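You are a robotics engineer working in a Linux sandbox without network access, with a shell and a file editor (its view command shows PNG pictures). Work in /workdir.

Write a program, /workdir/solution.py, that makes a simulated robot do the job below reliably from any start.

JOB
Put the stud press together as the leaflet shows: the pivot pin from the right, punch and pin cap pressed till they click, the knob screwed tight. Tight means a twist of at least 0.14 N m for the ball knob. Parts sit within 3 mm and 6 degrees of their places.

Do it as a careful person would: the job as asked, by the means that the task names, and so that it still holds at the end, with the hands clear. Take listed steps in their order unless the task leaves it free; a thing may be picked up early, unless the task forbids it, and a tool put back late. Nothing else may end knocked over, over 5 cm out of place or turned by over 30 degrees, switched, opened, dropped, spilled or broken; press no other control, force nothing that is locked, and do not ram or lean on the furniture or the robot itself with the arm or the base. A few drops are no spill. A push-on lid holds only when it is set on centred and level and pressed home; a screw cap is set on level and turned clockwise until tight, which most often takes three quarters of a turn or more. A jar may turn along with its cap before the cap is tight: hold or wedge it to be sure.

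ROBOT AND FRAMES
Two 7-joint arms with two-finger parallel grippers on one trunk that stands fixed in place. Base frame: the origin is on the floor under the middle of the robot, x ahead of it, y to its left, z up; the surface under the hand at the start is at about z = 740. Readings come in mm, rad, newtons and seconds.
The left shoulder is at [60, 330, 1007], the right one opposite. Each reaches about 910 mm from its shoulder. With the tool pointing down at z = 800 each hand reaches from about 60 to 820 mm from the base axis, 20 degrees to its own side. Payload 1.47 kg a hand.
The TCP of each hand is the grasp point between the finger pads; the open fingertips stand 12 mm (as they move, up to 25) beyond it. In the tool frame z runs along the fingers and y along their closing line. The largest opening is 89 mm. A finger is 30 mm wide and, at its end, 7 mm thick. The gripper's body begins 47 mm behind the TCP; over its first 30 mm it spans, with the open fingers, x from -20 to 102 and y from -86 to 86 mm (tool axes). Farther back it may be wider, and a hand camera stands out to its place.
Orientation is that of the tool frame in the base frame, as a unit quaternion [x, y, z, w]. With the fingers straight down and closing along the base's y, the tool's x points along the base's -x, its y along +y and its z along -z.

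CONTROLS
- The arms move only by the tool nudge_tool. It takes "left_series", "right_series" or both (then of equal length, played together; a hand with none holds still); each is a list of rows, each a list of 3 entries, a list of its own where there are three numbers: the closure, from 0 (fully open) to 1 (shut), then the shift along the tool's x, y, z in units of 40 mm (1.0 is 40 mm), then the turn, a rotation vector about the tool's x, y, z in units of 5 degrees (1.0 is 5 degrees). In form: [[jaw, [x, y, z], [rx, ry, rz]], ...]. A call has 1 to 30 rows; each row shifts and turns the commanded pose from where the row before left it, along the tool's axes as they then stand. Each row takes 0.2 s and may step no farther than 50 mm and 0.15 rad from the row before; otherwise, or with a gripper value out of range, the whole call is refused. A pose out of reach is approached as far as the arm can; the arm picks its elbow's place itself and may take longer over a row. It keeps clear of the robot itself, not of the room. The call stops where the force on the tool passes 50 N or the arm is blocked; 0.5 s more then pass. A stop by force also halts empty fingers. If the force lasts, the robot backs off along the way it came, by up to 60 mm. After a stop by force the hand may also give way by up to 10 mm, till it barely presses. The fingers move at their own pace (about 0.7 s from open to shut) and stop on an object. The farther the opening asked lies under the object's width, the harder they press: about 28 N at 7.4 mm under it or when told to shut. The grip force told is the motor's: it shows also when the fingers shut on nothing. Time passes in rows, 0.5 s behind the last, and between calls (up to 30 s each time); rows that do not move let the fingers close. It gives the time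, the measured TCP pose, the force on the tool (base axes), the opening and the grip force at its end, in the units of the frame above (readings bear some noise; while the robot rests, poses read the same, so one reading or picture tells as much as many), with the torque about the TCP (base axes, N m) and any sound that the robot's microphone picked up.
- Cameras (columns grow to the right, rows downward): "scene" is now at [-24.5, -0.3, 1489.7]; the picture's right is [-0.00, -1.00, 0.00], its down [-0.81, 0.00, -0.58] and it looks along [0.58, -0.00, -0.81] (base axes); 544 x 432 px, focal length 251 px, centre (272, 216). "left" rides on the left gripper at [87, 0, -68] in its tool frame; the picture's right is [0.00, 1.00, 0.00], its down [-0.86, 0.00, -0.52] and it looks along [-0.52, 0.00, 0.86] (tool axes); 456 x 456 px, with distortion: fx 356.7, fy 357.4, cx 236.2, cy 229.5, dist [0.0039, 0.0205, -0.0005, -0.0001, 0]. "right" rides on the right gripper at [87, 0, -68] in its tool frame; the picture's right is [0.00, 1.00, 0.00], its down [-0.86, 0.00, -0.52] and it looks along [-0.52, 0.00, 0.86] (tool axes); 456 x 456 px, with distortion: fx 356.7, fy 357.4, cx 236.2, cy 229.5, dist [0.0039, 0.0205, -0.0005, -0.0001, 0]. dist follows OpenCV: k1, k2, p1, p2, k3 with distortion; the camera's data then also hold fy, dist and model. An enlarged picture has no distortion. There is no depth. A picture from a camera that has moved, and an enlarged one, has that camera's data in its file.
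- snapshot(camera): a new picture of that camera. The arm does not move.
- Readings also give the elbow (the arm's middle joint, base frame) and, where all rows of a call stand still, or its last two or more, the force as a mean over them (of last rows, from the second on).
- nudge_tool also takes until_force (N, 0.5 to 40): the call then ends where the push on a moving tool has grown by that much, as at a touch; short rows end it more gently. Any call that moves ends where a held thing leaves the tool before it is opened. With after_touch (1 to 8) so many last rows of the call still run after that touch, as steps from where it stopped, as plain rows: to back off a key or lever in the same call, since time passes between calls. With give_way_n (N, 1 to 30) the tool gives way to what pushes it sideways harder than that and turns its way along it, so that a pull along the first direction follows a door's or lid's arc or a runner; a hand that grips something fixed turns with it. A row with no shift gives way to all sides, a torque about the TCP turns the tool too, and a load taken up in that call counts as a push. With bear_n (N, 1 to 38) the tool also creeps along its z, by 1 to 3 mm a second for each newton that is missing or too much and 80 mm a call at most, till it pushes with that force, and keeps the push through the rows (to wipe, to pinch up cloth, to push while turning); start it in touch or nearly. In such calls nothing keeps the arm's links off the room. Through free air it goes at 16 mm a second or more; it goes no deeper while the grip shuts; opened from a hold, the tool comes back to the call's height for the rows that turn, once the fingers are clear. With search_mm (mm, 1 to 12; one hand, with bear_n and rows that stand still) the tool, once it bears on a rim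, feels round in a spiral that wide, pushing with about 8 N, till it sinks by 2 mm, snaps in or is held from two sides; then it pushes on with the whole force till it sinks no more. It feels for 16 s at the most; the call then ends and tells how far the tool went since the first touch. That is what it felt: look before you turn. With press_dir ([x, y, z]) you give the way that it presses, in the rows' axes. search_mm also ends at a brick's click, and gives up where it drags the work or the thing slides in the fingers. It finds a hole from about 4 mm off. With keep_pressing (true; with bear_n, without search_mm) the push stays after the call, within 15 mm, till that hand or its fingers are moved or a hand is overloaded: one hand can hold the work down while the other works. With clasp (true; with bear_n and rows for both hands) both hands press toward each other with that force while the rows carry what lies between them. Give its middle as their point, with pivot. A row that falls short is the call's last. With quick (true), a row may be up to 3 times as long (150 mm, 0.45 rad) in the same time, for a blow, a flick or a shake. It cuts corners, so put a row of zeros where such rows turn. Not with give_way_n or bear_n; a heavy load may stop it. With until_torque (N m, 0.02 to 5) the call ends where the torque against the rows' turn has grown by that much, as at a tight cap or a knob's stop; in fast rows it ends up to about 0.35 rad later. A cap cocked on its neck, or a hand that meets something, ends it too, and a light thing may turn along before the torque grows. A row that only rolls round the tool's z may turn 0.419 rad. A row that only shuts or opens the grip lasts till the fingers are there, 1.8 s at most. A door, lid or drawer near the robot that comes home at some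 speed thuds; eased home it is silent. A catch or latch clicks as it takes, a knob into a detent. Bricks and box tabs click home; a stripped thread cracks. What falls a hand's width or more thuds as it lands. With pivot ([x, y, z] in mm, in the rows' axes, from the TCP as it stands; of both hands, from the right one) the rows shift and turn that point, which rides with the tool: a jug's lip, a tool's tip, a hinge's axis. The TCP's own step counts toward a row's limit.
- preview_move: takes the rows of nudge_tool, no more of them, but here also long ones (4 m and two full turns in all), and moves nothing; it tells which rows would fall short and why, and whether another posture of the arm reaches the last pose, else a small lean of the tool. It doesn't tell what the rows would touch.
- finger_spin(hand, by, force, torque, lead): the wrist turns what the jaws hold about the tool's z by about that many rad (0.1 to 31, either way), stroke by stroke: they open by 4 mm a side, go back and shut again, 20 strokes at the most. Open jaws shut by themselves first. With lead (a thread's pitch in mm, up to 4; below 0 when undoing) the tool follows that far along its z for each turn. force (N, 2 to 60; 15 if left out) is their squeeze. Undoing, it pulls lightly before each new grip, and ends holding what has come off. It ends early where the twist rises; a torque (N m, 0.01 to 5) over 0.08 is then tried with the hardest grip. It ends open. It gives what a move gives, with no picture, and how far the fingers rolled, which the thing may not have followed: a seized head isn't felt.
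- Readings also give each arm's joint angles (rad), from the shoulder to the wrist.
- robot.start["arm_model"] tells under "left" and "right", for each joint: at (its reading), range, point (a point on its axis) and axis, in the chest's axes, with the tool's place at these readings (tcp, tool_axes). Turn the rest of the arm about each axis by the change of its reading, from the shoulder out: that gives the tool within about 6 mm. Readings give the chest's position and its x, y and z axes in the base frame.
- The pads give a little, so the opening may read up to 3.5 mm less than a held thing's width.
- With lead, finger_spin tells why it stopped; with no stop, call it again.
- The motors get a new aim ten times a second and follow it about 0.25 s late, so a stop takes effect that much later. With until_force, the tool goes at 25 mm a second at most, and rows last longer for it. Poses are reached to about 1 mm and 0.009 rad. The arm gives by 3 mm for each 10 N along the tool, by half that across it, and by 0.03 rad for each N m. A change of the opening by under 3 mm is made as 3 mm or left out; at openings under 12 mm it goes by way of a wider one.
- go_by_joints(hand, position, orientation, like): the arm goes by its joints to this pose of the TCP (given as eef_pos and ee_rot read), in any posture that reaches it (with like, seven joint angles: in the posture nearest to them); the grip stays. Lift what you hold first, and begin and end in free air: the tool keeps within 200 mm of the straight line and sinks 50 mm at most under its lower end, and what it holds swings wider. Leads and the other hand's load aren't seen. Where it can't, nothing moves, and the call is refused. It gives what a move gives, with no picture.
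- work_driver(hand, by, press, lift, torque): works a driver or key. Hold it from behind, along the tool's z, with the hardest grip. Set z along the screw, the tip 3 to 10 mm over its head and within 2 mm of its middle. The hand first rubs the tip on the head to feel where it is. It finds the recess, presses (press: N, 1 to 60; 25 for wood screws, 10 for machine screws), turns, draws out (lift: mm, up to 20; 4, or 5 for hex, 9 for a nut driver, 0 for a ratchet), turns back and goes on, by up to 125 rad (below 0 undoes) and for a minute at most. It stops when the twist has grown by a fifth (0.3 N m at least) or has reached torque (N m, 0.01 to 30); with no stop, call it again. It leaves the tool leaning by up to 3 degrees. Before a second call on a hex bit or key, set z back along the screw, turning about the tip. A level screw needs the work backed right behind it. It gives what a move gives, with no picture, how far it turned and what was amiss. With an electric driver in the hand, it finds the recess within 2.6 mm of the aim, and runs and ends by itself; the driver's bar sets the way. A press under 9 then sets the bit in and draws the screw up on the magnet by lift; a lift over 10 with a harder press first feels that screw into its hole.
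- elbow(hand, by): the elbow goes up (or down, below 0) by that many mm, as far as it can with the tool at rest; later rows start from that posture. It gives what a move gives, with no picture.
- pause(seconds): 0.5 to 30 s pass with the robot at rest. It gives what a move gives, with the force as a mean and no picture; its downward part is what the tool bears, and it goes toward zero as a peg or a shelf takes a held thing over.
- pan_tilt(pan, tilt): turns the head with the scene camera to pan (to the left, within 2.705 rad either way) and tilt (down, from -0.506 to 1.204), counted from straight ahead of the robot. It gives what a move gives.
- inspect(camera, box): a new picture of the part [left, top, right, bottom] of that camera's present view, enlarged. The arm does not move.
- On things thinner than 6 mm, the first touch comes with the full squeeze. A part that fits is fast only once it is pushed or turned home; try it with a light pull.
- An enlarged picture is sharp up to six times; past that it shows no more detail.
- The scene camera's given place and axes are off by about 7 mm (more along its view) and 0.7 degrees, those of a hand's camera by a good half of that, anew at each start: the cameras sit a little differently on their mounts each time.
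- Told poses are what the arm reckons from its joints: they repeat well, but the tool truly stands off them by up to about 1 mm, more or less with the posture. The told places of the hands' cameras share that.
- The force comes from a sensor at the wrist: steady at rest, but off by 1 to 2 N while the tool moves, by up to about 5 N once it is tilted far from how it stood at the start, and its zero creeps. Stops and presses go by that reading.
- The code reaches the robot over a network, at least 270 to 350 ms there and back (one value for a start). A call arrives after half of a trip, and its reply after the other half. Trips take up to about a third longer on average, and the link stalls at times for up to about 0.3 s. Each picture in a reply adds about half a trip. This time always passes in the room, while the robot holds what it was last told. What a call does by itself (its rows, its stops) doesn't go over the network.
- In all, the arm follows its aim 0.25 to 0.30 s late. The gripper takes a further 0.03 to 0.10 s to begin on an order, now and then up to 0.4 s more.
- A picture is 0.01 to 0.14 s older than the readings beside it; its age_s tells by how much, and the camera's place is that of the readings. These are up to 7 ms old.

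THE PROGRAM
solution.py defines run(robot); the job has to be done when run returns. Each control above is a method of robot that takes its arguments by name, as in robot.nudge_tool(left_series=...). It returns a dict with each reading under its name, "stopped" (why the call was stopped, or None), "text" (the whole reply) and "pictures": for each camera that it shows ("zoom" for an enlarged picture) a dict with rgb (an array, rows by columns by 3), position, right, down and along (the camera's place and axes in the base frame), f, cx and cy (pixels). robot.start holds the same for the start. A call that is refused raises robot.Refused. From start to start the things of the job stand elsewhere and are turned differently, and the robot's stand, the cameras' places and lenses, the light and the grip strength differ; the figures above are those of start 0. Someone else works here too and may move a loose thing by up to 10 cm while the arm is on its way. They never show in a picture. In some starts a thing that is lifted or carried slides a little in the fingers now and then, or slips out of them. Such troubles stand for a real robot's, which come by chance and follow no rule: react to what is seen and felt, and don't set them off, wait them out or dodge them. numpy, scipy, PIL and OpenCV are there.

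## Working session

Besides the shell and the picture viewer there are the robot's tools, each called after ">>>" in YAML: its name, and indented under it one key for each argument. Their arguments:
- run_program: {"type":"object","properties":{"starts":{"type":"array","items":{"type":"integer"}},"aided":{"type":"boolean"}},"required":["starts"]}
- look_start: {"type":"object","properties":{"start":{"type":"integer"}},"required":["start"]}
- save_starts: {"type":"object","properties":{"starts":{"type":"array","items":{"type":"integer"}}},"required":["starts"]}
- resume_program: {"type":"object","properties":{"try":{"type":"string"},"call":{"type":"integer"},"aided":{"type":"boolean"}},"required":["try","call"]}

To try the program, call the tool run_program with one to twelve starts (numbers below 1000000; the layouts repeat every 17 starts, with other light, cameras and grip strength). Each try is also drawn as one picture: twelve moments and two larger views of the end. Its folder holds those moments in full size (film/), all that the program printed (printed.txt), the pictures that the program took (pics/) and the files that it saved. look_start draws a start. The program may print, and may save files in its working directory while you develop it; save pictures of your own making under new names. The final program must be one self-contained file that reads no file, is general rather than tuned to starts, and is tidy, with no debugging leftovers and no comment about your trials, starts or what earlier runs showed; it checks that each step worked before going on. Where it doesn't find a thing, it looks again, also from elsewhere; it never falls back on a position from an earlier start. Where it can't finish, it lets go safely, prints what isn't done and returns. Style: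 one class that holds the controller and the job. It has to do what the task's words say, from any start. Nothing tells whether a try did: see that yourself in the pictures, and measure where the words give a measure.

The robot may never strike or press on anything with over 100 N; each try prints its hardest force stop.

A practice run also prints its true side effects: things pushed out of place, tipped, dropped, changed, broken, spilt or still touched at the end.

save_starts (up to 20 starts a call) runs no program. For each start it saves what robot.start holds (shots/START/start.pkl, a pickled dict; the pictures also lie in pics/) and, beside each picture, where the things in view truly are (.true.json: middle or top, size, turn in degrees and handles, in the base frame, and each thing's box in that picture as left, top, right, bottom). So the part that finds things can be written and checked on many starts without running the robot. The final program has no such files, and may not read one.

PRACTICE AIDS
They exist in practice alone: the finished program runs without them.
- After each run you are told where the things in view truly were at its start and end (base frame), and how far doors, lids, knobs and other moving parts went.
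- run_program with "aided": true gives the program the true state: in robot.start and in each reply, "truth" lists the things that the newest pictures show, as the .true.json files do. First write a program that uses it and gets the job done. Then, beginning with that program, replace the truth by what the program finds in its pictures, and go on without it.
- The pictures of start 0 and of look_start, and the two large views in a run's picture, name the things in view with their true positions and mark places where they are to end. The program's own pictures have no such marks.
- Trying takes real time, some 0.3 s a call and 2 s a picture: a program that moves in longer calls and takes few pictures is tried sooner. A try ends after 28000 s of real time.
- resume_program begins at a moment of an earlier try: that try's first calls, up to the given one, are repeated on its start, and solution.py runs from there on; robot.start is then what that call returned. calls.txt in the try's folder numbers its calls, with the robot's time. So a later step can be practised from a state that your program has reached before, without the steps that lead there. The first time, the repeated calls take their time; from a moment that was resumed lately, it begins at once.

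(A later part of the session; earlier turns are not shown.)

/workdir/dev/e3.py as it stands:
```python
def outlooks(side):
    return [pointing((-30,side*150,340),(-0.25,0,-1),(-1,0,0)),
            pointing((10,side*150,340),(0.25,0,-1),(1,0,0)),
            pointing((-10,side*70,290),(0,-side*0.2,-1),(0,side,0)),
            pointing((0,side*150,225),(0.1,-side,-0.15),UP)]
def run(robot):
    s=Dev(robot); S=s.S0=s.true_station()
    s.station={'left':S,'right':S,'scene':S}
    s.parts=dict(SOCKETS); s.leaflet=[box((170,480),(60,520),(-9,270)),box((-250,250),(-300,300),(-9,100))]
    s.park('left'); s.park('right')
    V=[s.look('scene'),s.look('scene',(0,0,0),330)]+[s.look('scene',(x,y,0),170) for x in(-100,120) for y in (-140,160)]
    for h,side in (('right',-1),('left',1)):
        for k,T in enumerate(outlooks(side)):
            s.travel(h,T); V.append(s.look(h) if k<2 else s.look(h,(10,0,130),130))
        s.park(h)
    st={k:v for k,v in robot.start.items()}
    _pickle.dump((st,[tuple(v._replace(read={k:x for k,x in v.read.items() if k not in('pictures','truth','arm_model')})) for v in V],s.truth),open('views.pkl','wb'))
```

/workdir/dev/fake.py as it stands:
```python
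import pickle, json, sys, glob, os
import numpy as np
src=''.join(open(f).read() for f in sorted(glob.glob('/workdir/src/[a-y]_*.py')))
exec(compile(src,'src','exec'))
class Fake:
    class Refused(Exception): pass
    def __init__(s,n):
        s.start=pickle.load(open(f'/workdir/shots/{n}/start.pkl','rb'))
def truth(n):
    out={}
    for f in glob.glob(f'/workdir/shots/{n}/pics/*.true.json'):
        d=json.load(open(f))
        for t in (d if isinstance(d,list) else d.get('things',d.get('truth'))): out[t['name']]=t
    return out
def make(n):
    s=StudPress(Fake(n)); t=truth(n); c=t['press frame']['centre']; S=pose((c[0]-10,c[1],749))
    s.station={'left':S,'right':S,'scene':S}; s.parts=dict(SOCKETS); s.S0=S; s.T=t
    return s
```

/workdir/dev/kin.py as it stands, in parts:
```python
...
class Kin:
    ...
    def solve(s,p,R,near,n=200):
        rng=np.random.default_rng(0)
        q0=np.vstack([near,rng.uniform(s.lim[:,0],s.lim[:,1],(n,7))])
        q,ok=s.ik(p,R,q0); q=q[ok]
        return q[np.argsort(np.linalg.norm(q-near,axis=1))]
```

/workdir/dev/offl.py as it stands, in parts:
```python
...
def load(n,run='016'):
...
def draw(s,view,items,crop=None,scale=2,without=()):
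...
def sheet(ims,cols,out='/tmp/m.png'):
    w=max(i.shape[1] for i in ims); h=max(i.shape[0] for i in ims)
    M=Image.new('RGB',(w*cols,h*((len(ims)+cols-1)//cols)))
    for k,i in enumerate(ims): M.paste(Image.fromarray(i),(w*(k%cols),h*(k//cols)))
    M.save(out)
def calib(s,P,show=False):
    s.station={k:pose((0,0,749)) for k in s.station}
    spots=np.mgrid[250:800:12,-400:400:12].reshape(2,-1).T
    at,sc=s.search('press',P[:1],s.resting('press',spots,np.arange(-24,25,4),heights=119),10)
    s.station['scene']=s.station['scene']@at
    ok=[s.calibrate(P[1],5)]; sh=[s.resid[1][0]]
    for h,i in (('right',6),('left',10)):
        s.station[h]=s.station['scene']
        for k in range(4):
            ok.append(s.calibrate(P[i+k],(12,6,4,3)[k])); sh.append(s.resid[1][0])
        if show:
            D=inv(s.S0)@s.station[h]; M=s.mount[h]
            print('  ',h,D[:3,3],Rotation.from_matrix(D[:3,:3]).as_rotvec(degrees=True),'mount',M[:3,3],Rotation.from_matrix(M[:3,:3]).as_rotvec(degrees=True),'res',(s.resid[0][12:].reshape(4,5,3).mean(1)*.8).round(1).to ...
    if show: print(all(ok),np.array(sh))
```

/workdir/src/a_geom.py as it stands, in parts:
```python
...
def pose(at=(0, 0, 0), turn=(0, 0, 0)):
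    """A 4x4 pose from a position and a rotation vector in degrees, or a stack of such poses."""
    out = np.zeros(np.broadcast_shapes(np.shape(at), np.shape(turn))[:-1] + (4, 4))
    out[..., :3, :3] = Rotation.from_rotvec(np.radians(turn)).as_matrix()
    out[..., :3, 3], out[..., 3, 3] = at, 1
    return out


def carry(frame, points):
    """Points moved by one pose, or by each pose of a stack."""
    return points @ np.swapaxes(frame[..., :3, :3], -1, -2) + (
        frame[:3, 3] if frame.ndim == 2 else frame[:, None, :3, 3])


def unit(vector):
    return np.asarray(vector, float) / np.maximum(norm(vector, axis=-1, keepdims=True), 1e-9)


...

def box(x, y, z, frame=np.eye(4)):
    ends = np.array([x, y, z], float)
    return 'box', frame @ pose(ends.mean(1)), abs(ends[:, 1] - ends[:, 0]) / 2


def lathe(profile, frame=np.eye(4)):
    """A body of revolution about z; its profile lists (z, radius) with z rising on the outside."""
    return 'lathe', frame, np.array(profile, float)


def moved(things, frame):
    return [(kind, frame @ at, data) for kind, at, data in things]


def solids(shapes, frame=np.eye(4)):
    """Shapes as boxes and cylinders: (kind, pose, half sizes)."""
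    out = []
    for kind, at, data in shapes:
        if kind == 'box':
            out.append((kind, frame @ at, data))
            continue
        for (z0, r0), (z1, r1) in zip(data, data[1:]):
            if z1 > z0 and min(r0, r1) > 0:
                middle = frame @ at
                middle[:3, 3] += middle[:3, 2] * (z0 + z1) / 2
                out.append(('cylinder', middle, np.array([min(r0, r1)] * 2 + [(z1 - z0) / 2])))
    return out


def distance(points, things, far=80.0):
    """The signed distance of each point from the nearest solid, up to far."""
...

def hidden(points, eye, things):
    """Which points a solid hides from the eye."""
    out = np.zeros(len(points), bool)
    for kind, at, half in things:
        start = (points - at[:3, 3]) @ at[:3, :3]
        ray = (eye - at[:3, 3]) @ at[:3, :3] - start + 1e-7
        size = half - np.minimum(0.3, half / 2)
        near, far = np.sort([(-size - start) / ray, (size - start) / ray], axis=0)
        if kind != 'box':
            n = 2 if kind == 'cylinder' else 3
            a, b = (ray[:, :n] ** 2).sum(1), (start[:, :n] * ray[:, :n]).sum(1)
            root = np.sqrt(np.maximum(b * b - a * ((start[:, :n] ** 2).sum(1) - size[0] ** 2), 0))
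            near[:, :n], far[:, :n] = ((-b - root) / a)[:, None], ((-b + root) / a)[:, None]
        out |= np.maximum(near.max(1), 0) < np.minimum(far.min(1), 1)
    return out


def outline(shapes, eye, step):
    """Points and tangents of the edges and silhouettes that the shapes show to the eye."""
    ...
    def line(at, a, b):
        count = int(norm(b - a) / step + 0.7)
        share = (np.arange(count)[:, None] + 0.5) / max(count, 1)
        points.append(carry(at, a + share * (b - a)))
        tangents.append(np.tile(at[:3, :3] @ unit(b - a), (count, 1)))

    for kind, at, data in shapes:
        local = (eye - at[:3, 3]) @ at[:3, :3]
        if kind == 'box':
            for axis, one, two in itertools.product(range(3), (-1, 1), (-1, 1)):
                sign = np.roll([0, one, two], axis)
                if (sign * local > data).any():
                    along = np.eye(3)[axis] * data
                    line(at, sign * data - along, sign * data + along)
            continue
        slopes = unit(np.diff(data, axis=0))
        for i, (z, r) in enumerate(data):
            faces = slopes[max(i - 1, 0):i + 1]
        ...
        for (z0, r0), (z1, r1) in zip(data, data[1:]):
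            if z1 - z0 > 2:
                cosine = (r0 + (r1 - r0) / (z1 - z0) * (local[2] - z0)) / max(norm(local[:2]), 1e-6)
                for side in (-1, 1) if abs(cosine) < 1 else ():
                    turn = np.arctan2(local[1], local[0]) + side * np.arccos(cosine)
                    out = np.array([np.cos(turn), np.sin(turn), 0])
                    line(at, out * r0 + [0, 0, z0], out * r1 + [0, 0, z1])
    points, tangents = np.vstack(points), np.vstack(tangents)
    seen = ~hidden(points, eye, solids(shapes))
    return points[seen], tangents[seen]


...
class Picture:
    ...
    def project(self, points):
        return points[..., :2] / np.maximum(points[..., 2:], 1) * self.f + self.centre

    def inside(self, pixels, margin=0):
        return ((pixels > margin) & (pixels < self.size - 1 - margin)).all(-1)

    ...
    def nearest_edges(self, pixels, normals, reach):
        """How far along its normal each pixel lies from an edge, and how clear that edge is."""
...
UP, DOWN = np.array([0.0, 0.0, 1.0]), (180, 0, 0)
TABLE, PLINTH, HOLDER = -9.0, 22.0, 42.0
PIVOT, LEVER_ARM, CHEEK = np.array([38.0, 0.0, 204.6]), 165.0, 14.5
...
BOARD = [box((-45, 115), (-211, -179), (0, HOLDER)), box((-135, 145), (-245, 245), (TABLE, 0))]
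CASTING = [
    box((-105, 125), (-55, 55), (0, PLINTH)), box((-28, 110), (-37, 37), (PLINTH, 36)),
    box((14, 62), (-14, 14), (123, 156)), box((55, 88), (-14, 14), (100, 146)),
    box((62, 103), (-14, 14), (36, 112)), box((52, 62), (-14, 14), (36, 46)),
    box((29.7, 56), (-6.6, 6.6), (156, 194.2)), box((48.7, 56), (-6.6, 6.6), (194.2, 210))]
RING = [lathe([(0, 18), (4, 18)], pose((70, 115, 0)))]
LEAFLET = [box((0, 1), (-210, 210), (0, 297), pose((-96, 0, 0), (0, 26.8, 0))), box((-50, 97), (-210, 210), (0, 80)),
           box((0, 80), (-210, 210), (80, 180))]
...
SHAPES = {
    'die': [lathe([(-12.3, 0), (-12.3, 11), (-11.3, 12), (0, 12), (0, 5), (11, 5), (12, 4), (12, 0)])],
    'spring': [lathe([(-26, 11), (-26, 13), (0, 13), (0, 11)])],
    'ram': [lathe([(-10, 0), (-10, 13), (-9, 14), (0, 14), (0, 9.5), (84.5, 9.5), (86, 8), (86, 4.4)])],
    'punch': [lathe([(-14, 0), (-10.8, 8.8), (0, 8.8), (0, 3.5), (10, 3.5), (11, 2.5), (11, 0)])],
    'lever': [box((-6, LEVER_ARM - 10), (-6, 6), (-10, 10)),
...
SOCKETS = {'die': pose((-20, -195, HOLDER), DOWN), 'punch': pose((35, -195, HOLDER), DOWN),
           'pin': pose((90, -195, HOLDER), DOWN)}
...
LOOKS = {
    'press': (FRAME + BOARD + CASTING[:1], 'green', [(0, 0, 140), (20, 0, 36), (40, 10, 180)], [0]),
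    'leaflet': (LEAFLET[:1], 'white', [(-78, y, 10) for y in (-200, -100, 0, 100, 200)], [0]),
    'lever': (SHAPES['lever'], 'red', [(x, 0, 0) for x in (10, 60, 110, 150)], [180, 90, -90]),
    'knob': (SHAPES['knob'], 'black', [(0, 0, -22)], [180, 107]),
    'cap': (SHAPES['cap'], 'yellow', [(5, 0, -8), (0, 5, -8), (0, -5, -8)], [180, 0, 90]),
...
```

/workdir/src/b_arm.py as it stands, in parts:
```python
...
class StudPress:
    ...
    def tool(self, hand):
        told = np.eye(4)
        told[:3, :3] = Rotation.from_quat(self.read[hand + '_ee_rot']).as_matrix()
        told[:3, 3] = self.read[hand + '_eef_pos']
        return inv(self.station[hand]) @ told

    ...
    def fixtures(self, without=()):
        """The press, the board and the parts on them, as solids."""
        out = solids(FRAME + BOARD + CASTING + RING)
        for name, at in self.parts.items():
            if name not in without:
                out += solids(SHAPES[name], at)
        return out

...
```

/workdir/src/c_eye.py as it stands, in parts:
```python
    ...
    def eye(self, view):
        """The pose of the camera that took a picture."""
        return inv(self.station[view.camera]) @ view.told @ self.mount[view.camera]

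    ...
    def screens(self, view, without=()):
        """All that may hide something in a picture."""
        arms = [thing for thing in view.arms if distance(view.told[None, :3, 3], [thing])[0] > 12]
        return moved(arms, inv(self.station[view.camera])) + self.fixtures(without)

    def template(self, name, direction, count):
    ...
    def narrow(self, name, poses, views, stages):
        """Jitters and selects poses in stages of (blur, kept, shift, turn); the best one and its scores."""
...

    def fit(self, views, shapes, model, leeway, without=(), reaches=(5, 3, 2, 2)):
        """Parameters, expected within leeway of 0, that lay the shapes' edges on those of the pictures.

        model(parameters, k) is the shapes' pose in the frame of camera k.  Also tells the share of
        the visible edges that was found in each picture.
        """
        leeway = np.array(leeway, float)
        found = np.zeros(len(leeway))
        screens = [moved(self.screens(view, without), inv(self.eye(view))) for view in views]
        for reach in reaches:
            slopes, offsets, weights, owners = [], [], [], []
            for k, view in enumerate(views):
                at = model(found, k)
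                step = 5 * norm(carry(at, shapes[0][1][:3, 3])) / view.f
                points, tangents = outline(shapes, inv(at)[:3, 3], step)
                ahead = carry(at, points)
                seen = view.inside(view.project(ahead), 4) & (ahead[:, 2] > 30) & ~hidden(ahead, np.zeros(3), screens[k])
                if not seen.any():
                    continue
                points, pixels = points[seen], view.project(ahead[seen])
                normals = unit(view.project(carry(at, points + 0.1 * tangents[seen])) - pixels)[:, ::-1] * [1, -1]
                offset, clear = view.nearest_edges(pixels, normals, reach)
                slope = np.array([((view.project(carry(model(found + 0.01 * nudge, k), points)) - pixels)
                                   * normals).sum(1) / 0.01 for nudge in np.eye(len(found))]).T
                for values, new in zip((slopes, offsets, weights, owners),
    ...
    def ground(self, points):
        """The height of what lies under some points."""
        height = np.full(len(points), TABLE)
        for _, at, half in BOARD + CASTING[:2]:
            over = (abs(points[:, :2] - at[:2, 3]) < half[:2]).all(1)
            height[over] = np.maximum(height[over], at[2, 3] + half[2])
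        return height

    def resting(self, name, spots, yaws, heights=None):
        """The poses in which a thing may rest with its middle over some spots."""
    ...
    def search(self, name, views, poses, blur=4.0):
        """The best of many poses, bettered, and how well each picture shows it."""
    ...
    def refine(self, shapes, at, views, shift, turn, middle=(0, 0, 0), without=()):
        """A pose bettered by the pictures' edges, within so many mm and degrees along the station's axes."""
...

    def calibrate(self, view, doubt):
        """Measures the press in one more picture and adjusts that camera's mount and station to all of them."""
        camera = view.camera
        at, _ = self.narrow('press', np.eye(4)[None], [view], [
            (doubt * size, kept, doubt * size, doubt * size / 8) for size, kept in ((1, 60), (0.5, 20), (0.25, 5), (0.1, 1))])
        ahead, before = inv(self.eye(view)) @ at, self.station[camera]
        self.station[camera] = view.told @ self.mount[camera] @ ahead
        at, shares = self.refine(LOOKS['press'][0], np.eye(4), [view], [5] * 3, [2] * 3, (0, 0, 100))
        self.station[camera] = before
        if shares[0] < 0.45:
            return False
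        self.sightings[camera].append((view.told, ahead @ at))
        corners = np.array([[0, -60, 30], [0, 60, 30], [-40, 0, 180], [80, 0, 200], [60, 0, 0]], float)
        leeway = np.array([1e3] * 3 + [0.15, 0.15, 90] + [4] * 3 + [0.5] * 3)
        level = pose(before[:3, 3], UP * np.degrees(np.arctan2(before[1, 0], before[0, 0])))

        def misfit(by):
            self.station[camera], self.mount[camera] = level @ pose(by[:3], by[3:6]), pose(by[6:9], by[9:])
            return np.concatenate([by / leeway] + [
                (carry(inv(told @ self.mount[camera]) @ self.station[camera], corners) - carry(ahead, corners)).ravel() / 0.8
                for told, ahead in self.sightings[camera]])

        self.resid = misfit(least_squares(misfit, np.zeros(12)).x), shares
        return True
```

View /tmp/m.png

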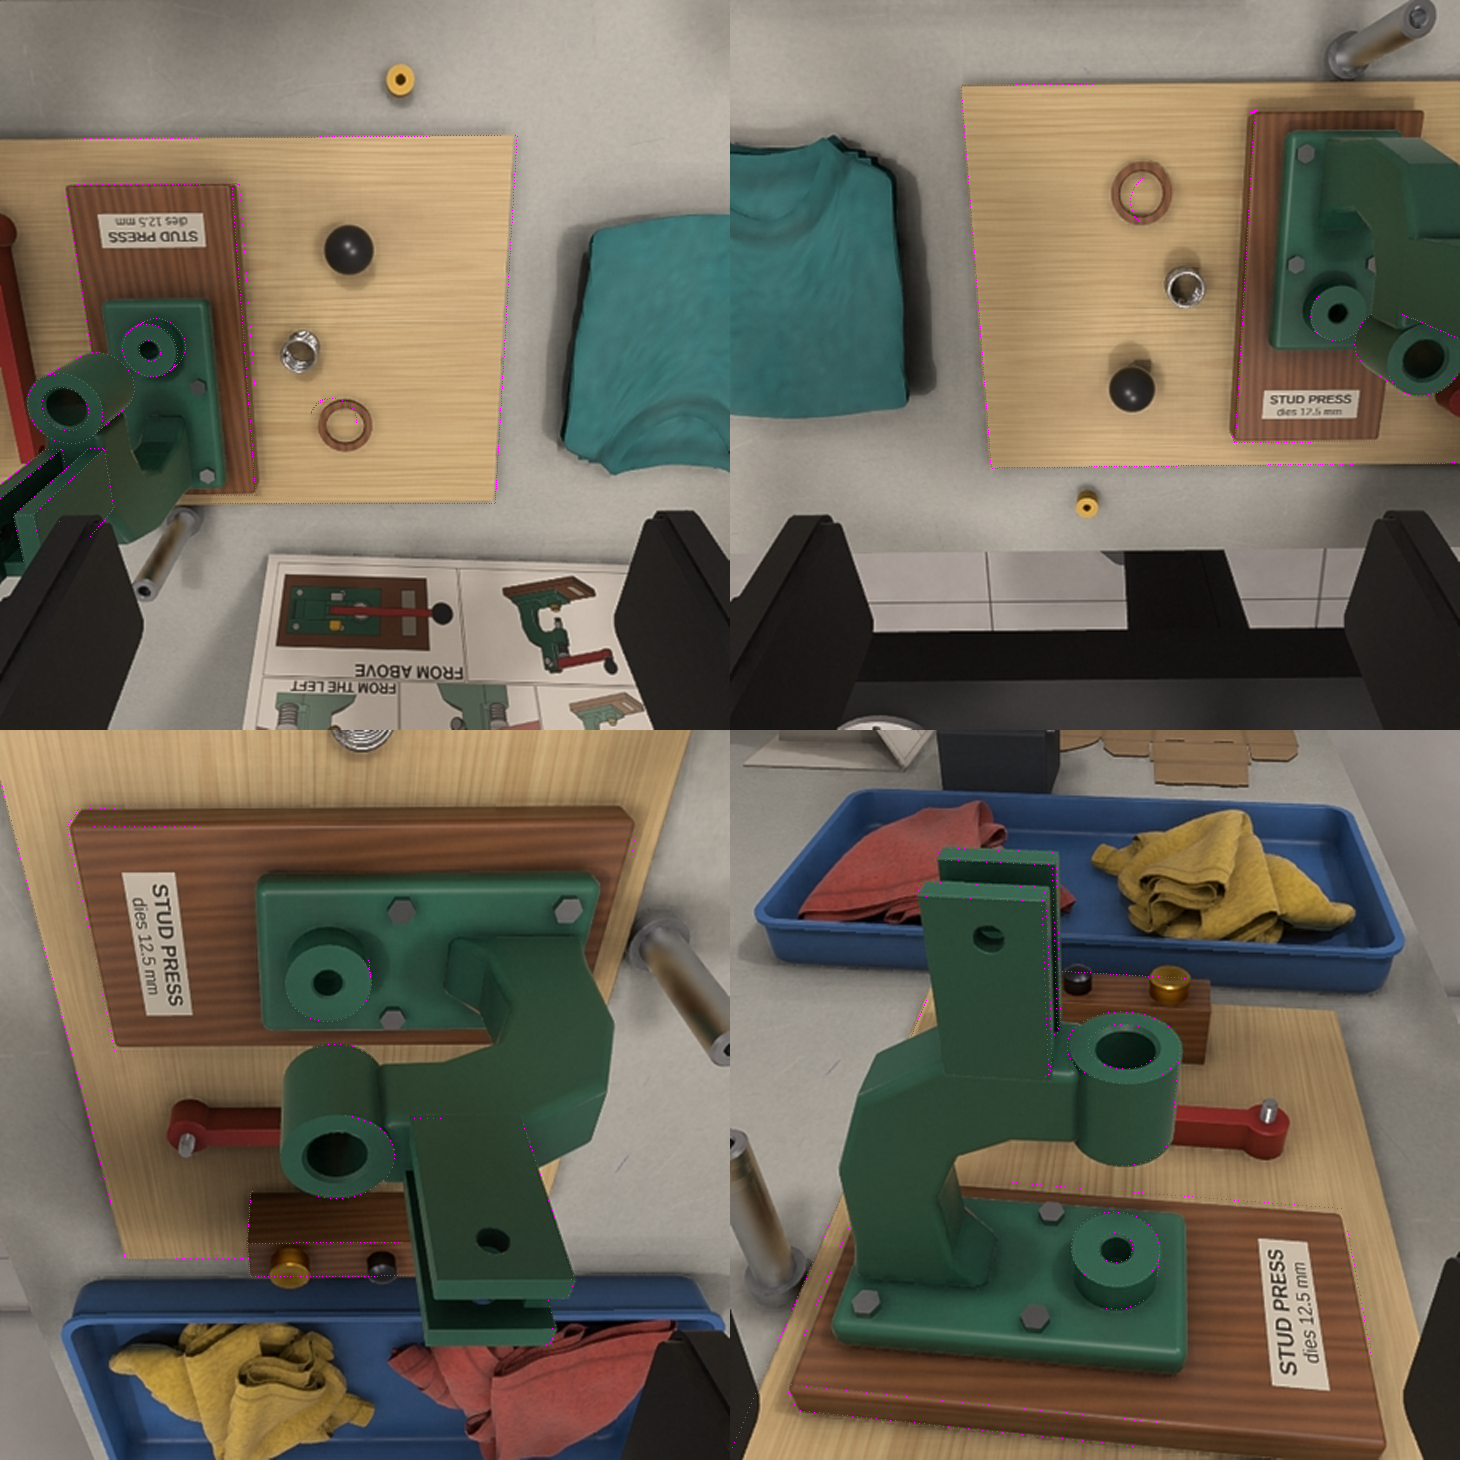

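```bash
cd /workdir && python3 - <<'EOF'
p='/workdir/src/a_geom.py'; s=open(p).read()
s=s.replace('''def box(x, y, z, frame=np.eye(4)):
    ends = np.array([x, y, z], float)
    return 'box', frame @ pose(ends.mean(1)), abs(ends[:, 1] - ends[:, 0]) / 2
''','''def box(x, y, z, frame=np.eye(4), fillet=0.0):
    ends = np.array([x, y, z], float)
    return 'box', frame @ pose(ends.mean(1)), np.r_[abs(ends[:, 1] - ends[:, 0]) / 2, fillet]
''')
s=s.replace("            out.append((kind, frame @ at, data))\n","            out.append((kind, frame @ at, data[:3]))\n")
old=s[s.index("            for axis, one, two in itertools"):s.index("            continue\n        slopes")]
s=s.replace(old,'''            core, fillet = data[:3] - data[3], data[3]
            for axis, one, two in itertools.product(range(3), (-1, 1), (-1, 1)):
                sign, along = np.roll([0, one, two], axis), np.eye(3)[axis]
                facing = (sign * local > data[:3]).sum()
                if facing:
                    out = unit(sign if facing == 2 else np.cross(along, local - sign * core))
                    middle = sign * core + out * np.sign(out @ sign) * fillet
                    line(at, middle - along * core, middle + along * core)
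''')
s=s.replace('''    seen = ~hidden(points, eye, solids(shapes))
''','''    seen = ~hidden(points, eye, solids(shapes), 1.2)
''')
s=s.replace('''def hidden(points, eye, things):
    """Which points a solid hides from the eye."""''','''def hidden(points, eye, things, shrink=0.3):
    """Which points a solid hides from the eye."""''').replace("np.minimum(0.3, half / 2)","np.minimum(shrink, half / 2)")
s=s.replace("    for _, at, half in","    for _, at, half in")
open(p,'w').write(s)
p='/workdir/src/c_eye.py'; s=open(p).read()
s=s.replace("        return moved(arms, inv(self.station[view.camera])) + self.fixtures(without)\n","        return moved(arms, inv(self.station[view.camera])) + self.fixtures(without)\n")
s=s.replace("~hidden(ahead, np.zeros(3), screens[k])","~hidden(ahead, np.zeros(3), screens[k], 1.5)")
s=s.replace("for _, at, half in BOARD + CASTING[:2]:","for _, at, half in solids(BOARD + CASTING[:2]):")
s=s.replace('''        ahead, before = inv(self.eye(view)) @ at, self.station[camera]
        self.station[camera] = view.told @ self.mount[camera] @ ahead
        at, shares = self.refine(LOOKS['press'][0], np.eye(4), [view], [5] * 3, [2] * 3, (0, 0, 100))
        self.station[camera] = before
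''','''        before = self.station[camera]
        for _ in range(2):
            self.station[camera] = self.station[camera] @ at
            at, shares = self.refine(LOOKS['press'][0], np.eye(4), [view], [5] * 3, [2] * 3, (0, 0, 100))
        ahead, self.station[camera] = inv(self.eye(view)), before
''')
open(p,'w').write(s)
EOF
cat > dev/ba.py <<'EOF'
exec(open('/workdir/dev/offl.py').read())
from scipy.linalg import block_diag
P0=dict(seat_r=18,seat_top=52.3,seat_in=7.1,plate=36,g_r=18,g0=121.4,g1=158.4,g_in=11.2,fx0=22.2,fx1=56,fy0=6.6,fy1=14.5,ft=217,fb=156,ff=0.8,px=38,pz=204.7,pr=4.3,
 hx0=-45,hx1=115,hy0=-211,hy1=-179,ht=42,hf=1,bx0=-135,bx1=145,by0=-245,by1=245,bf=0.5,bz=-9,qx0=-105,qx1=125,qy=55,qt=22,qf=2,rx=80,ry=123,rr=20,ri=13,rh=5)
K=list(P0); x0=np.array(list(P0.values()),float); sig=np.array([1.5]*len(K)); 
for k in ('rx','ry'): sig[K.index(k)]=5
def shapes(x):
    p=type('P',(),dict(zip(K,x)))
    return [lathe([(p.plate,p.seat_r),(p.seat_top,p.seat_r),(p.seat_top,p.seat_in)]),lathe([(p.g0,0),(p.g0,p.g_r),(p.g1,p.g_r),(p.g1,p.g_in)]),
     box((p.fx0,p.fx1),(p.fy0,p.fy1),(p.fb,p.ft),fillet=p.ff),box((p.fx0,p.fx1),(-p.fy1,-p.fy0),(p.fb,p.ft),fillet=p.ff),
     lathe([(p.fy1,p.pr),(p.fy1,0)],pose((p.px,0,p.pz),(90,0,0))),lathe([(p.fy1,p.pr),(p.fy1,0)],pose((p.px,0,p.pz),(-90,0,0))),
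     box((p.hx0,p.hx1),(p.hy0,p.hy1),(0,p.ht),fillet=p.hf),box((p.bx0,p.bx1),(p.by0,p.by1),(p.bz,0),fillet=p.bf),box((p.qx0,p.qx1),(-p.qy,p.qy),(0,p.qt),fillet=p.qf),
     lathe([(0,p.rr),(p.rh,p.rr),(p.rh,p.ri)],pose((p.rx,p.ry,0)))]
D=[]
for n in (17,20,25,26,28,31):
    s,P=load(n); calib(s,P); s.parts=dict(SOCKETS)
    for h,i in (('right',6),('left',10)):
        for k in range(4): D.append([s,P[i+k],s.sightings[h][k][1],n,h])
x=x0.copy(); FREEF=len(sys.argv)>1; fs={}
for it,reach in enumerate((6,4,3,2,2,2)):
    sh=shapes(x); H=np.diag(sig**-2.); g=H@(x0-x); keep=[]; R=[]
    for d in D:
        s,v,at=d[:3]; eye=inv(at)[:3,3]
        p,t=outline(sh,eye,3.0); a=carry(at,p)
        scr=moved([q for q in v.arms if distance(v.told[None,:3,3],[q])[0]>12],inv(v.told@s.mount[v.camera]))+moved(solids(CASTING[1:])+sum((solids(SHAPES[k],SOCKETS[k]) for k in SOCKETS),[]),at)
        ok=v.inside(v.project(a),4)&~hidden(a,np.zeros(3),scr,1.2); p,t,a=p[ok],t[ok],a[ok]; u=v.project(a)
        nr=unit(v.project(carry(at,p+.1*t))-u)[:,::-1]*[1,-1]; off,w=v.nearest_edges(u,nr,reach)
        from scipy.spatial import cKDTree
        J=[]
        for j in range(len(x)):
            p2,t2=outline(shapes(x+0.02*np.eye(len(x))[j]),eye,3.0) if it<2 or True else None
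            dist,i=cKDTree(p2).query(p); J.append(np.where(dist<0.1,((v.project(carry(at,p2[i]))-u)*nr).sum(1)/0.02,0))
        J=np.array(J).T
        Jp=np.array([((v.project(carry(at@pose(e[:3],e[3:]),p))-u)*nr).sum(1)/.01 for e in .01*np.eye(6)]).T
        w=w/(1+(off/(reach/4))**2)*0.3; A=Jp.T*w@Jp+1e-3*np.eye(6); B=Jp.T*w@J; b=Jp.T*w@off
        H+=J.T*w@J-B.T@np.linalg.solve(A,B); g+=J.T*w@off-B.T@np.linalg.solve(A,b); keep.append((A,B,b)); R.append(np.median(abs(off[w>0.02])))
    for k in ('bx0','bx1','by0','by1','qx0'):   # gauge: scale
        j=K.index(k)
    dx=np.linalg.solve(H,g); x+=dx
    for d,(A,B,b) in zip(D,keep):
        e=np.linalg.solve(A,b-B@dx); d[2]=d[2]@pose(e[:3],e[3:])
    print(it,np.mean(R))
print({k:round(float(a),2) for k,a in zip(K,x)})
pickle.dump([(d[3],d[4],d[1].told,d[2],d[1].tool[d[4]]) for d in D],open('/tmp/ba.pkl','wb'))
EOF
time python3 dev/ba.py
```

```text
0 0.490506564383395
1 0.3293098370910836
2 0.29122632345145877
3 0.25626603277244914
4 0.23328652360942215
5 0.22066483045152077
{'seat_r': 17.89, 'seat_top': 52.05, 'seat_in': 5.8, 'plate': 36.69, 'g_r': 17.82, 'g0': 121.84, 'g1': 158.56, 'g_in': 10.75, 'fx0': 21.67, 'fx1': 55.63, 'fy0': 5.96, 'fy1': 14.69, 'ft': 217.44, 'fb': 157.51, 'ff': 1.2, 'px': 37.7, 'pz': 204.95, 'pr': 4.02, 'hx0': -44.84, 'hx1': 115.07, 'hy0': -211.17, 'hy1': -179.02, 'ht': 41.13, 'hf': 0.3, 'bx0': -134.93, 'bx1': 144.6, 'by0': -244.52, 'by1': 244.18, 'bf': 1.83, 'bz': -9.0, 'qx0': -105.1, 'qx1': 125.12, 'qy': 55.33, 'qt': 20.86, 'qf': 5.11, 'rx': 77.84, 'ry': 122.62, 'rr': 18.51, 'ri': 13.27, 'rh': 4.27}
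real	2m24.215s
user	2m51.946s
sys	0m0.961s
```

```bash
cd /workdir && cat > /tmp/t2.py <<'EOF'
exec(open('/workdir/dev/offl.py').read())
D=pickle.load(open('/tmp/ba.pkl','rb'))
corners=np.array([[0,-60,30],[0,60,30],[-40,0,180],[80,0,200],[60,0,0]],float)
def solve(G,S0,scale,show=False):
    lee=np.array([1e3]*3+[.15,.15,90]+[5]*3+[.5]*3)
    def mis(by):
        S=S0@pose(by[:3],by[3:6]); M=pose(by[6:9],by[9:])
        return np.concatenate([by/lee]+[(carry(inv(g[2]@M)@S,corners*scale)-scale*carry(g[3],corners)).ravel()/.8 for g in G])
    r=least_squares(mis,np.zeros(12))
    if show: print(G[0][0],G[0][1],r.x,(r.fun[12:].reshape(4,5,3).mean(1)*.8).round(1).tolist())
    return r.cost
S={n:load(n)[0].S0 for n in (17,20,25,26,28,31)}
for sc in (0.99,0.995,0.998,1,1.002,1.005,1.01):
    print(sc,sum(solve(D[i:i+4],S[D[i][0]],sc) for i in range(0,48,4)))
for i in range(0,48,4): solve(D[i:i+4],S[D[i][0]],1,True)
EOF
python3 /tmp/t2.py
```

```text
0.99 569.9367007122106
0.995 487.34636695157144
0.998 450.61477431225705
1 431.4696070559361
1.002 416.598382486035
1.005 402.3049913910056
1.01 399.85112140872616
17 right [ 0.02 -0.58 -0.72  0.12  0.07 -0.1  -3.31  2.8   2.74 -0.06  0.42  0.12] [[-0.1, 0.2, -0.4], [0.1, 0.2, -0.2], [-0.0, -0.4, 0.2], [0.0, 0.0, 0.4]]
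17 left [ 2.16  2.1   2.56 -0.5  -0.09  0.03 -0.02 -0.27 -2.61 -0.34 -0.21  0.34] [[-2.2, 0.7, 1.9], [0.4, -0.1, 3.3], [0.8, 0.5, -3.0], [0.9, -1.1, -2.3]]
20 right [-0.09 -1.04 -0.18  0.01  0.02  0.11  2.85 -1.09 -7.42 -0.13 -0.29  0.  ] [[-0.1, -0.2, -0.3], [0.2, -0.1, -0.3], [-0.0, 0.0, 0.1], [-0.0, 0.2, 0.5]]
20 left [ 1.67  1.06  0.65 -0.21 -0.02 -0.05  5.51  0.17  3.23 -0.2  -0.59 -0.11] [[-0.1, 0.4, 0.3], [1.3, -0.1, 2.2], [-0.6, 0.2, -1.4], [-0.6, -0.6, -1.1]]
25 right [-0.6  -0.64 -0.53  0.06  0.01  0.03  1.3   1.1  -0.24  0.4   0.01  0.06] [[-0.4, -0.1, -0.5], [-0.0, -0.0, -0.3], [0.2, -0.1, 0.3], [0.2, 0.2, 0.5]]
25 left [ 0.03 -0.38  0.96 -0.05  0.05  0.08 -1.37  0.14  4.51 -0.12 -0.04  0.17] [[-0.1, -0.1, -0.0], [-0.3, -0.1, 0.0], [0.2, 0.1, 0.1], [0.2, 0.0, -0.0]]
26 right [  0.94   0.38  -1.18   0.2   -0.11  -0.08   1.27   1.69 -16.69   0.07   0.21  -0.23] [[0.3, -0.2, 0.4], [-0.2, -0.2, 0.8], [-0.1, 0.4, -1.5], [-0.0, -0.0, 0.2]]
26 left [ 0.61 -1.57  0.3  -0.06 -0.08 -0.07 -2.64 -0.09 -4.8   0.34 -0.04 -0.02] [[0.1, -0.1, -0.0], [-0.0, -0.1, -0.1], [-0.0, 0.1, 0.1], [-0.0, 0.1, -0.0]]
28 right [-0.72 -0.37 -0.62  0.11 -0.02  0.07 -0.24  1.19 -1.01 -0.08 -0.15 -0.16] [[-0.1, -0.1, -0.3], [0.1, 0.1, -0.4], [-0.1, -0.1, 0.4], [0.1, 0.1, 0.3]]
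28 left [ 1.36 -0.95  0.59 -0.14 -0.06 -0.15  3.18 -4.5   0.05 -0.36 -0.46  0.43] [[-0.2, 0.4, 0.5], [1.4, -0.1, 2.5], [-0.5, 0.3, -1.9], [-0.7, -0.6, -1.1]]
31 right [ 0.6   1.72 -1.08  0.12  0.03 -0.11  2.24  1.19  1.18  0.19  0.13 -0.28] [[-0.2, -0.3, -0.0], [0.2, -0.3, -0.3], [0.0, 0.4, -0.1], [-0.1, 0.3, 0.4]]
31 left [-0.83  1.82  0.5  -0.12 -0.02 -0.12  3.64 -4.22 10.85 -0.04 -0.5   0.46] [[0.0, 0.4, 0.4], [1.5, -0.1, 2.4], [-0.7, 0.3, -1.7], [-0.8, -0.6, -1.0]]
```

```bash
cd /workdir && python3 - <<'EOF'
p='/workdir/src/a_geom.py'; s=open(p).read()
old=s[s.index("TABLE, PLINTH, HOLDER ="):s.index("LEAFLET = [")]
s=s.replace(old,'''TABLE, PLINTH, HOLDER = -9.0, 21.0, 41.2
PIVOT, LEVER_ARM, CHEEK = np.array([37.8, 0.0, 204.9]), 165.0, 14.6
CAMERA = pose((87, 0, -68), (0, -31.16, 0)) @ pose(turn=(0, 0, 90))

FRAME = [
    lathe([(36.7, 17.9), (52.1, 17.9), (52.1, 5.8)]),
    lathe([(121.8, 0), (121.8, 17.9), (158.5, 17.9), (158.5, 10.8)]),
    box((21.7, 55.7), (6.1, CHEEK), (157.5, 217.4), fillet=1.2),
    box((21.7, 55.7), (-CHEEK, -6.1), (157.5, 217.4), fillet=1.2),
    lathe([(CHEEK, 4.1), (CHEEK, 0)], pose(PIVOT, (90, 0, 0))),
    lathe([(CHEEK, 4.1), (CHEEK, 0)], pose(PIVOT, (-90, 0, 0)))]
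BOARD = [box((-45, 115), (-211, -179), (0, HOLDER), fillet=0.5),
         box((-135, 144.7), (-244.4, 244.4), (TABLE, 0), fillet=1.8)]
CASTING = [
    box((-105, 125), (-55.2, 55.2), (0, PLINTH), fillet=4.5), box((-28, 110), (-37, 37), (PLINTH, 36.7)),
    box((14, 62), (-14, 14), (123, 157)), box((55, 88), (-14, 14), (100, 146)),
    box((62, 103), (-14, 14), (36, 112)), box((52, 62), (-14, 14), (36, 46)),
    box((29.7, 55.7), (-6.1, 6.1), (157, 194.2)), box((48.7, 55.7), (-6.1, 6.1), (194.2, 210))]
RING = [lathe([(0, 18.5), (4.3, 18.5), (4.3, 13.3)], pose((77.8, 122.6, 0)))]
''')
s=s.replace("(FRAME + BOARD + CASTING[:1], 'green'","(FRAME + BOARD + CASTING[:1] + RING, 'green'")
open(p,'w').write(s)
p='/workdir/src/c_eye.py'; s=open(p).read()
s=s[:s.index("    def calibrate(self")]+'''    def calibrate(self, view, doubt):
        """Measures the press in one more picture and adjusts that camera's mount and station to all of them."""
        camera, shapes = view.camera, LOOKS['press'][0]
        at, _ = self.narrow('press', np.eye(4)[None], [view], [
            (doubt * size, kept, doubt * size, doubt * size / 8) for size, kept in ((1, 60), (0.5, 20), (0.25, 5), (0.1, 1))])
        before = self.station[camera]
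        self.station[camera] = before @ at
        at, shares = self.refine(shapes, np.eye(4), [view], [5] * 3, [2] * 3, (0, 0, 100))
        ahead, self.station[camera] = inv(self.eye(view)) @ at, before
        if shares[0] < 0.5:
            return False
        self.sightings[camera].append((view, ahead))
        views, aheads = zip(*self.sightings[camera])
        level = pose(before[:3, 3], UP * np.degrees(np.arctan2(before[1, 0], before[0, 0])))
        leeway = np.array([100] * 3 + [0.1, 0.1, 10] + [4, 4, 6] + [0.5] * 3 + [0.3] * 3 * len(views))
        corners = np.array([[0, -60, 30], [0, 60, 30], [-40, 0, 180], [80, 0, 200], [60, 0, 0]], float)

        def model(by, k):
            return (inv(pose(by[12:].reshape(-1, 3)[k]) @ views[k].told @ pose(by[6:9], by[9:12]))
                    @ level @ pose(by[:3], by[3:6]))

        def misfit(by):
            return np.concatenate([by / leeway] + [(carry(model(by, k), corners) - carry(seen, corners)).ravel() / 2
                                                   for k, seen in enumerate(aheads)])

        by = least_squares(misfit, 0 * leeway).x
        for _ in range(2):
            self.station[camera], self.mount[camera] = level @ pose(by[:3], by[3:6]), pose(by[6:9], by[9:12])
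            by, shares = self.fit(views, shapes, model, leeway, start=by, reaches=(4, 2))
        self.station[camera], self.mount[camera] = level @ pose(by[:3], by[3:6]), pose(by[6:9], by[9:12])
        self.resid = by[12:], shares
        return True
'''
s=s.replace("leeway, without=(), reaches=(5, 3, 2, 2)):","leeway, without=(), start=0.0, reaches=(5, 3, 2, 2)):").replace("found = np.zeros(len(leeway))","found = 0 * leeway + start")
open(p,'w').write(s)
p='/workdir/dev/offl.py'; s=open(p).read()
s=s.replace("(s.resid[0][12:].reshape(4,5,3).mean(1)*.8).round(1).tolist())","s.resid[0].reshape(-1,3).round(1).tolist(),s.resid[1])").replace("if show: print(all(ok),np.array(sh))","if not all(ok): print('CALIB FAIL',ok)")
s=s.replace("    s.station={k:pose((0,0,749)) for k in s.station}\n","    s.station={k:pose((0,0,749)) for k in s.station}; s.parts=dict(SOCKETS)\n")
open(p,'w').write(s)
EOF
cat > /tmp/t1.py <<'EOF'
exec(open('/workdir/dev/offl.py').read())
for n in (17,20,25,26,28,31):
    s,P=load(n); t=time.time(); calib(s,P,True); print(n,f'{time.time()-t:.1f}')
    pickle.dump((s.station,s.mount),open(f'/tmp/cal{n}.pkl','wb'))
EOF
python3 /tmp/t1.py
```

```text
   right [-0.04 -0.48 -0.49] [ 0.14  0.09 -0.03] mount [-3.42  2.65  2.21] [-0.09  0.44  0.08] res [[0.2, -0.0, 0.1], [-0.1, 0.1, -0.0], [-0.1, -0.0, -0.2], [-0.0, -0.0, 0.1]] [0.93 0.95 0.91 0.9 ]
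   left [ 1.77  0.8  -0.27] [-0.02  0.08  0.26] mount [ 0.3   0.48 -1.89] [-0.18 -0.11  0.07] res [[-0.1, -0.0, -0.1], [0.2, 0.1, -0.0], [0.0, -0.1, 0.2], [-0.1, 0.0, -0.0]] [0.92 0.94 0.96 0.94]
17 6.4
   right [-0.16 -1.02  0.13] [-0.    0.04  0.15] mount [ 2.71 -1.62 -8.11] [-0.22 -0.27 -0.01] res [[-0.1, -0.0, -0.1], [0.1, -0.0, -0.1], [-0.0, 0.2, 0.1], [0.0, -0.1, 0.0]] [0.94 0.93 0.91 0.91]
   left [1.41 1.13 0.14] [-0.12  0.05  0.13] mount [1.7  1.2  2.19] [ 0.    0.02 -0.23] res [[0.0, -0.0, 0.1], [-0.0, -0.0, -0.0], [0.0, -0.1, -0.1], [-0.0, 0.1, 0.1]] [0.94 0.95 0.91 0.93]
20 6.1
   right [-0.65 -0.56 -0.23] [0.07 0.01 0.09] mount [ 1.4   0.94 -0.83] [ 0.37 -0.    0.04] res [[-0.0, -0.2, 0.0], [0.1, 0.2, -0.0], [-0.2, 0.1, 0.0], [0.2, -0.1, 0.0]] [0.95 0.95 0.95 0.91]
   left [ 0.01 -0.44  1.11] [-0.11  0.05  0.1 ] mount [-1.58  0.15  4.22] [-0.12  0.01  0.17] res [[-0.1, -0.1, -0.0], [0.0, 0.2, -0.1], [0.1, -0.1, 0.0], [-0.1, 0.1, 0.0]] [0.91 0.88 0.93 0.9 ]
25 6.4
   right [ 0.91  0.09 -0.34] [ 0.08 -0.11 -0.09] mount [  1.47  -0.56 -17.35] [-0.27  0.17 -0.2 ] res [[0.0, 0.1, 0.1], [-0.2, 0.0, 0.1], [0.2, -0.1, -0.3], [0.0, -0.1, 0.1]] [0.93 0.92 0.95 0.91]
   left [ 0.64 -1.67  0.32] [-0.11 -0.09 -0.07] mount [-2.26 -0.03 -4.95] [ 0.34 -0.1  -0.03] res [[-0.1, 0.1, -0.1], [0.1, -0.1, 0.0], [-0.1, -0.1, 0.0], [0.1, 0.1, -0.0]] [0.91 0.93 0.96 0.94]
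26 6.2
   right [-0.74 -0.31 -0.39] [ 0.12 -0.01  0.07] mount [-0.21  0.96 -1.61] [-0.12 -0.15 -0.14] res [[-0.1, -0.0, -0.0], [-0.0, 0.0, 0.0], [0.0, 0.1, -0.1], [0.1, -0.1, 0.0]] [0.93 0.94 0.86 0.9 ]
   left [ 1.06 -0.84  0.02] [-0.03  0.    0.08] mount [-0.87 -3.66 -1.11] [-0.19  0.18  0.27] res [[-0.1, -0.1, -0.0], [-0.1, 0.0, -0.1], [0.1, 0.0, 0.1], [0.0, 0.0, 0.0]] [0.88 0.89 0.9  0.91]
28 5.6
   right [ 0.51  1.77 -1.  ] [0.08 0.08 0.04] mount [0.99 0.72 0.54] [ 0.11  0.34 -0.35] res [[-0.1, -0.2, -0.3], [0.4, 0.1, -0.1], [-0.3, 0.4, 0.3], [-0.0, -0.2, -0.0]] [0.94 0.97 0.98 0.8 ]
   left [-1.1   1.9  -0.09] [-0.01  0.04  0.  ] mount [-0.16 -3.26 10.  ] [0.16 0.12 0.39] res [[0.1, 0.0, 0.0], [-0.0, -0.1, -0.2], [-0.1, 0.0, -0.0], [0.1, 0.0, 0.1]] [0.92 0.94 0.94 0.95]
31 6.0
```

```bash
cd /workdir
cat > /tmp/t1.py <<'EOF'
exec(open('/workdir/dev/offl.py').read())
ims=[]
for n in (17,20,25,26,28,31):
    s,P=load(n); s.station,s.mount=pickle.load(open(f'/tmp/cal{n}.pkl','rb')); s.parts=dict(SOCKETS)
    t=time.time()
    spots=np.mgrid[200:520:14,-400:480:14].reshape(2,-1).T
    V=[P[0],P[10]]
    at,sc=s.search('leaflet',V,s.resting('leaflet',spots,np.arange(-40,41,4)),10)
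    T=s.T['leaflet']; print(n,at[:3,3],Rotation.from_matrix(at[:3,:3]).as_rotvec(degrees=True),sc,np.array(T['centre'])-s.S0[:3,3],T['yaw']+90,f'{time.time()-t:.1f}')
    at=pose(np.array(T['centre'])-s.S0[:3,3]-[0,0,133],(0,0,T['yaw']+90))
    ims.append(draw(s,P[0],[(LEAFLET[:1],at)],scale=2.5,crop=((300,250,80),230)))
sheet(ims,3)
EOF
python3 /tmp/t1.py
```

```text
17 [366.79 294.14  -4.62] [ 0.14  1.67 18.59] [0.58 0.04] [366. 294. 124.] 19.0 0.6
20 [358.77 296.17  -4.89] [ 0.78  1.18 -2.19] [0.58 0.06] [356. 295. 124.] -2.0 0.6
25 [313.68 273.3   -8.59] [ -0.24   3.41 -15.65] [0.6  0.13] [314. 274. 124.] -16.0 0.5
26 [315.73 279.61  -1.42] [ 0.3   0.93 -9.01] [0.56 0.04] [317. 284. 124.] -9.0 0.6
28 [361.44 252.2   -4.83] [-1.35  0.81 12.62] [0.57 0.1 ] [360. 255. 124.] 14.0 0.6
31 [295.64 259.39  -1.94] [-0.17  3.37 -3.35] [0.61 0.09] [301. 263. 124.] -3.0 0.6
```

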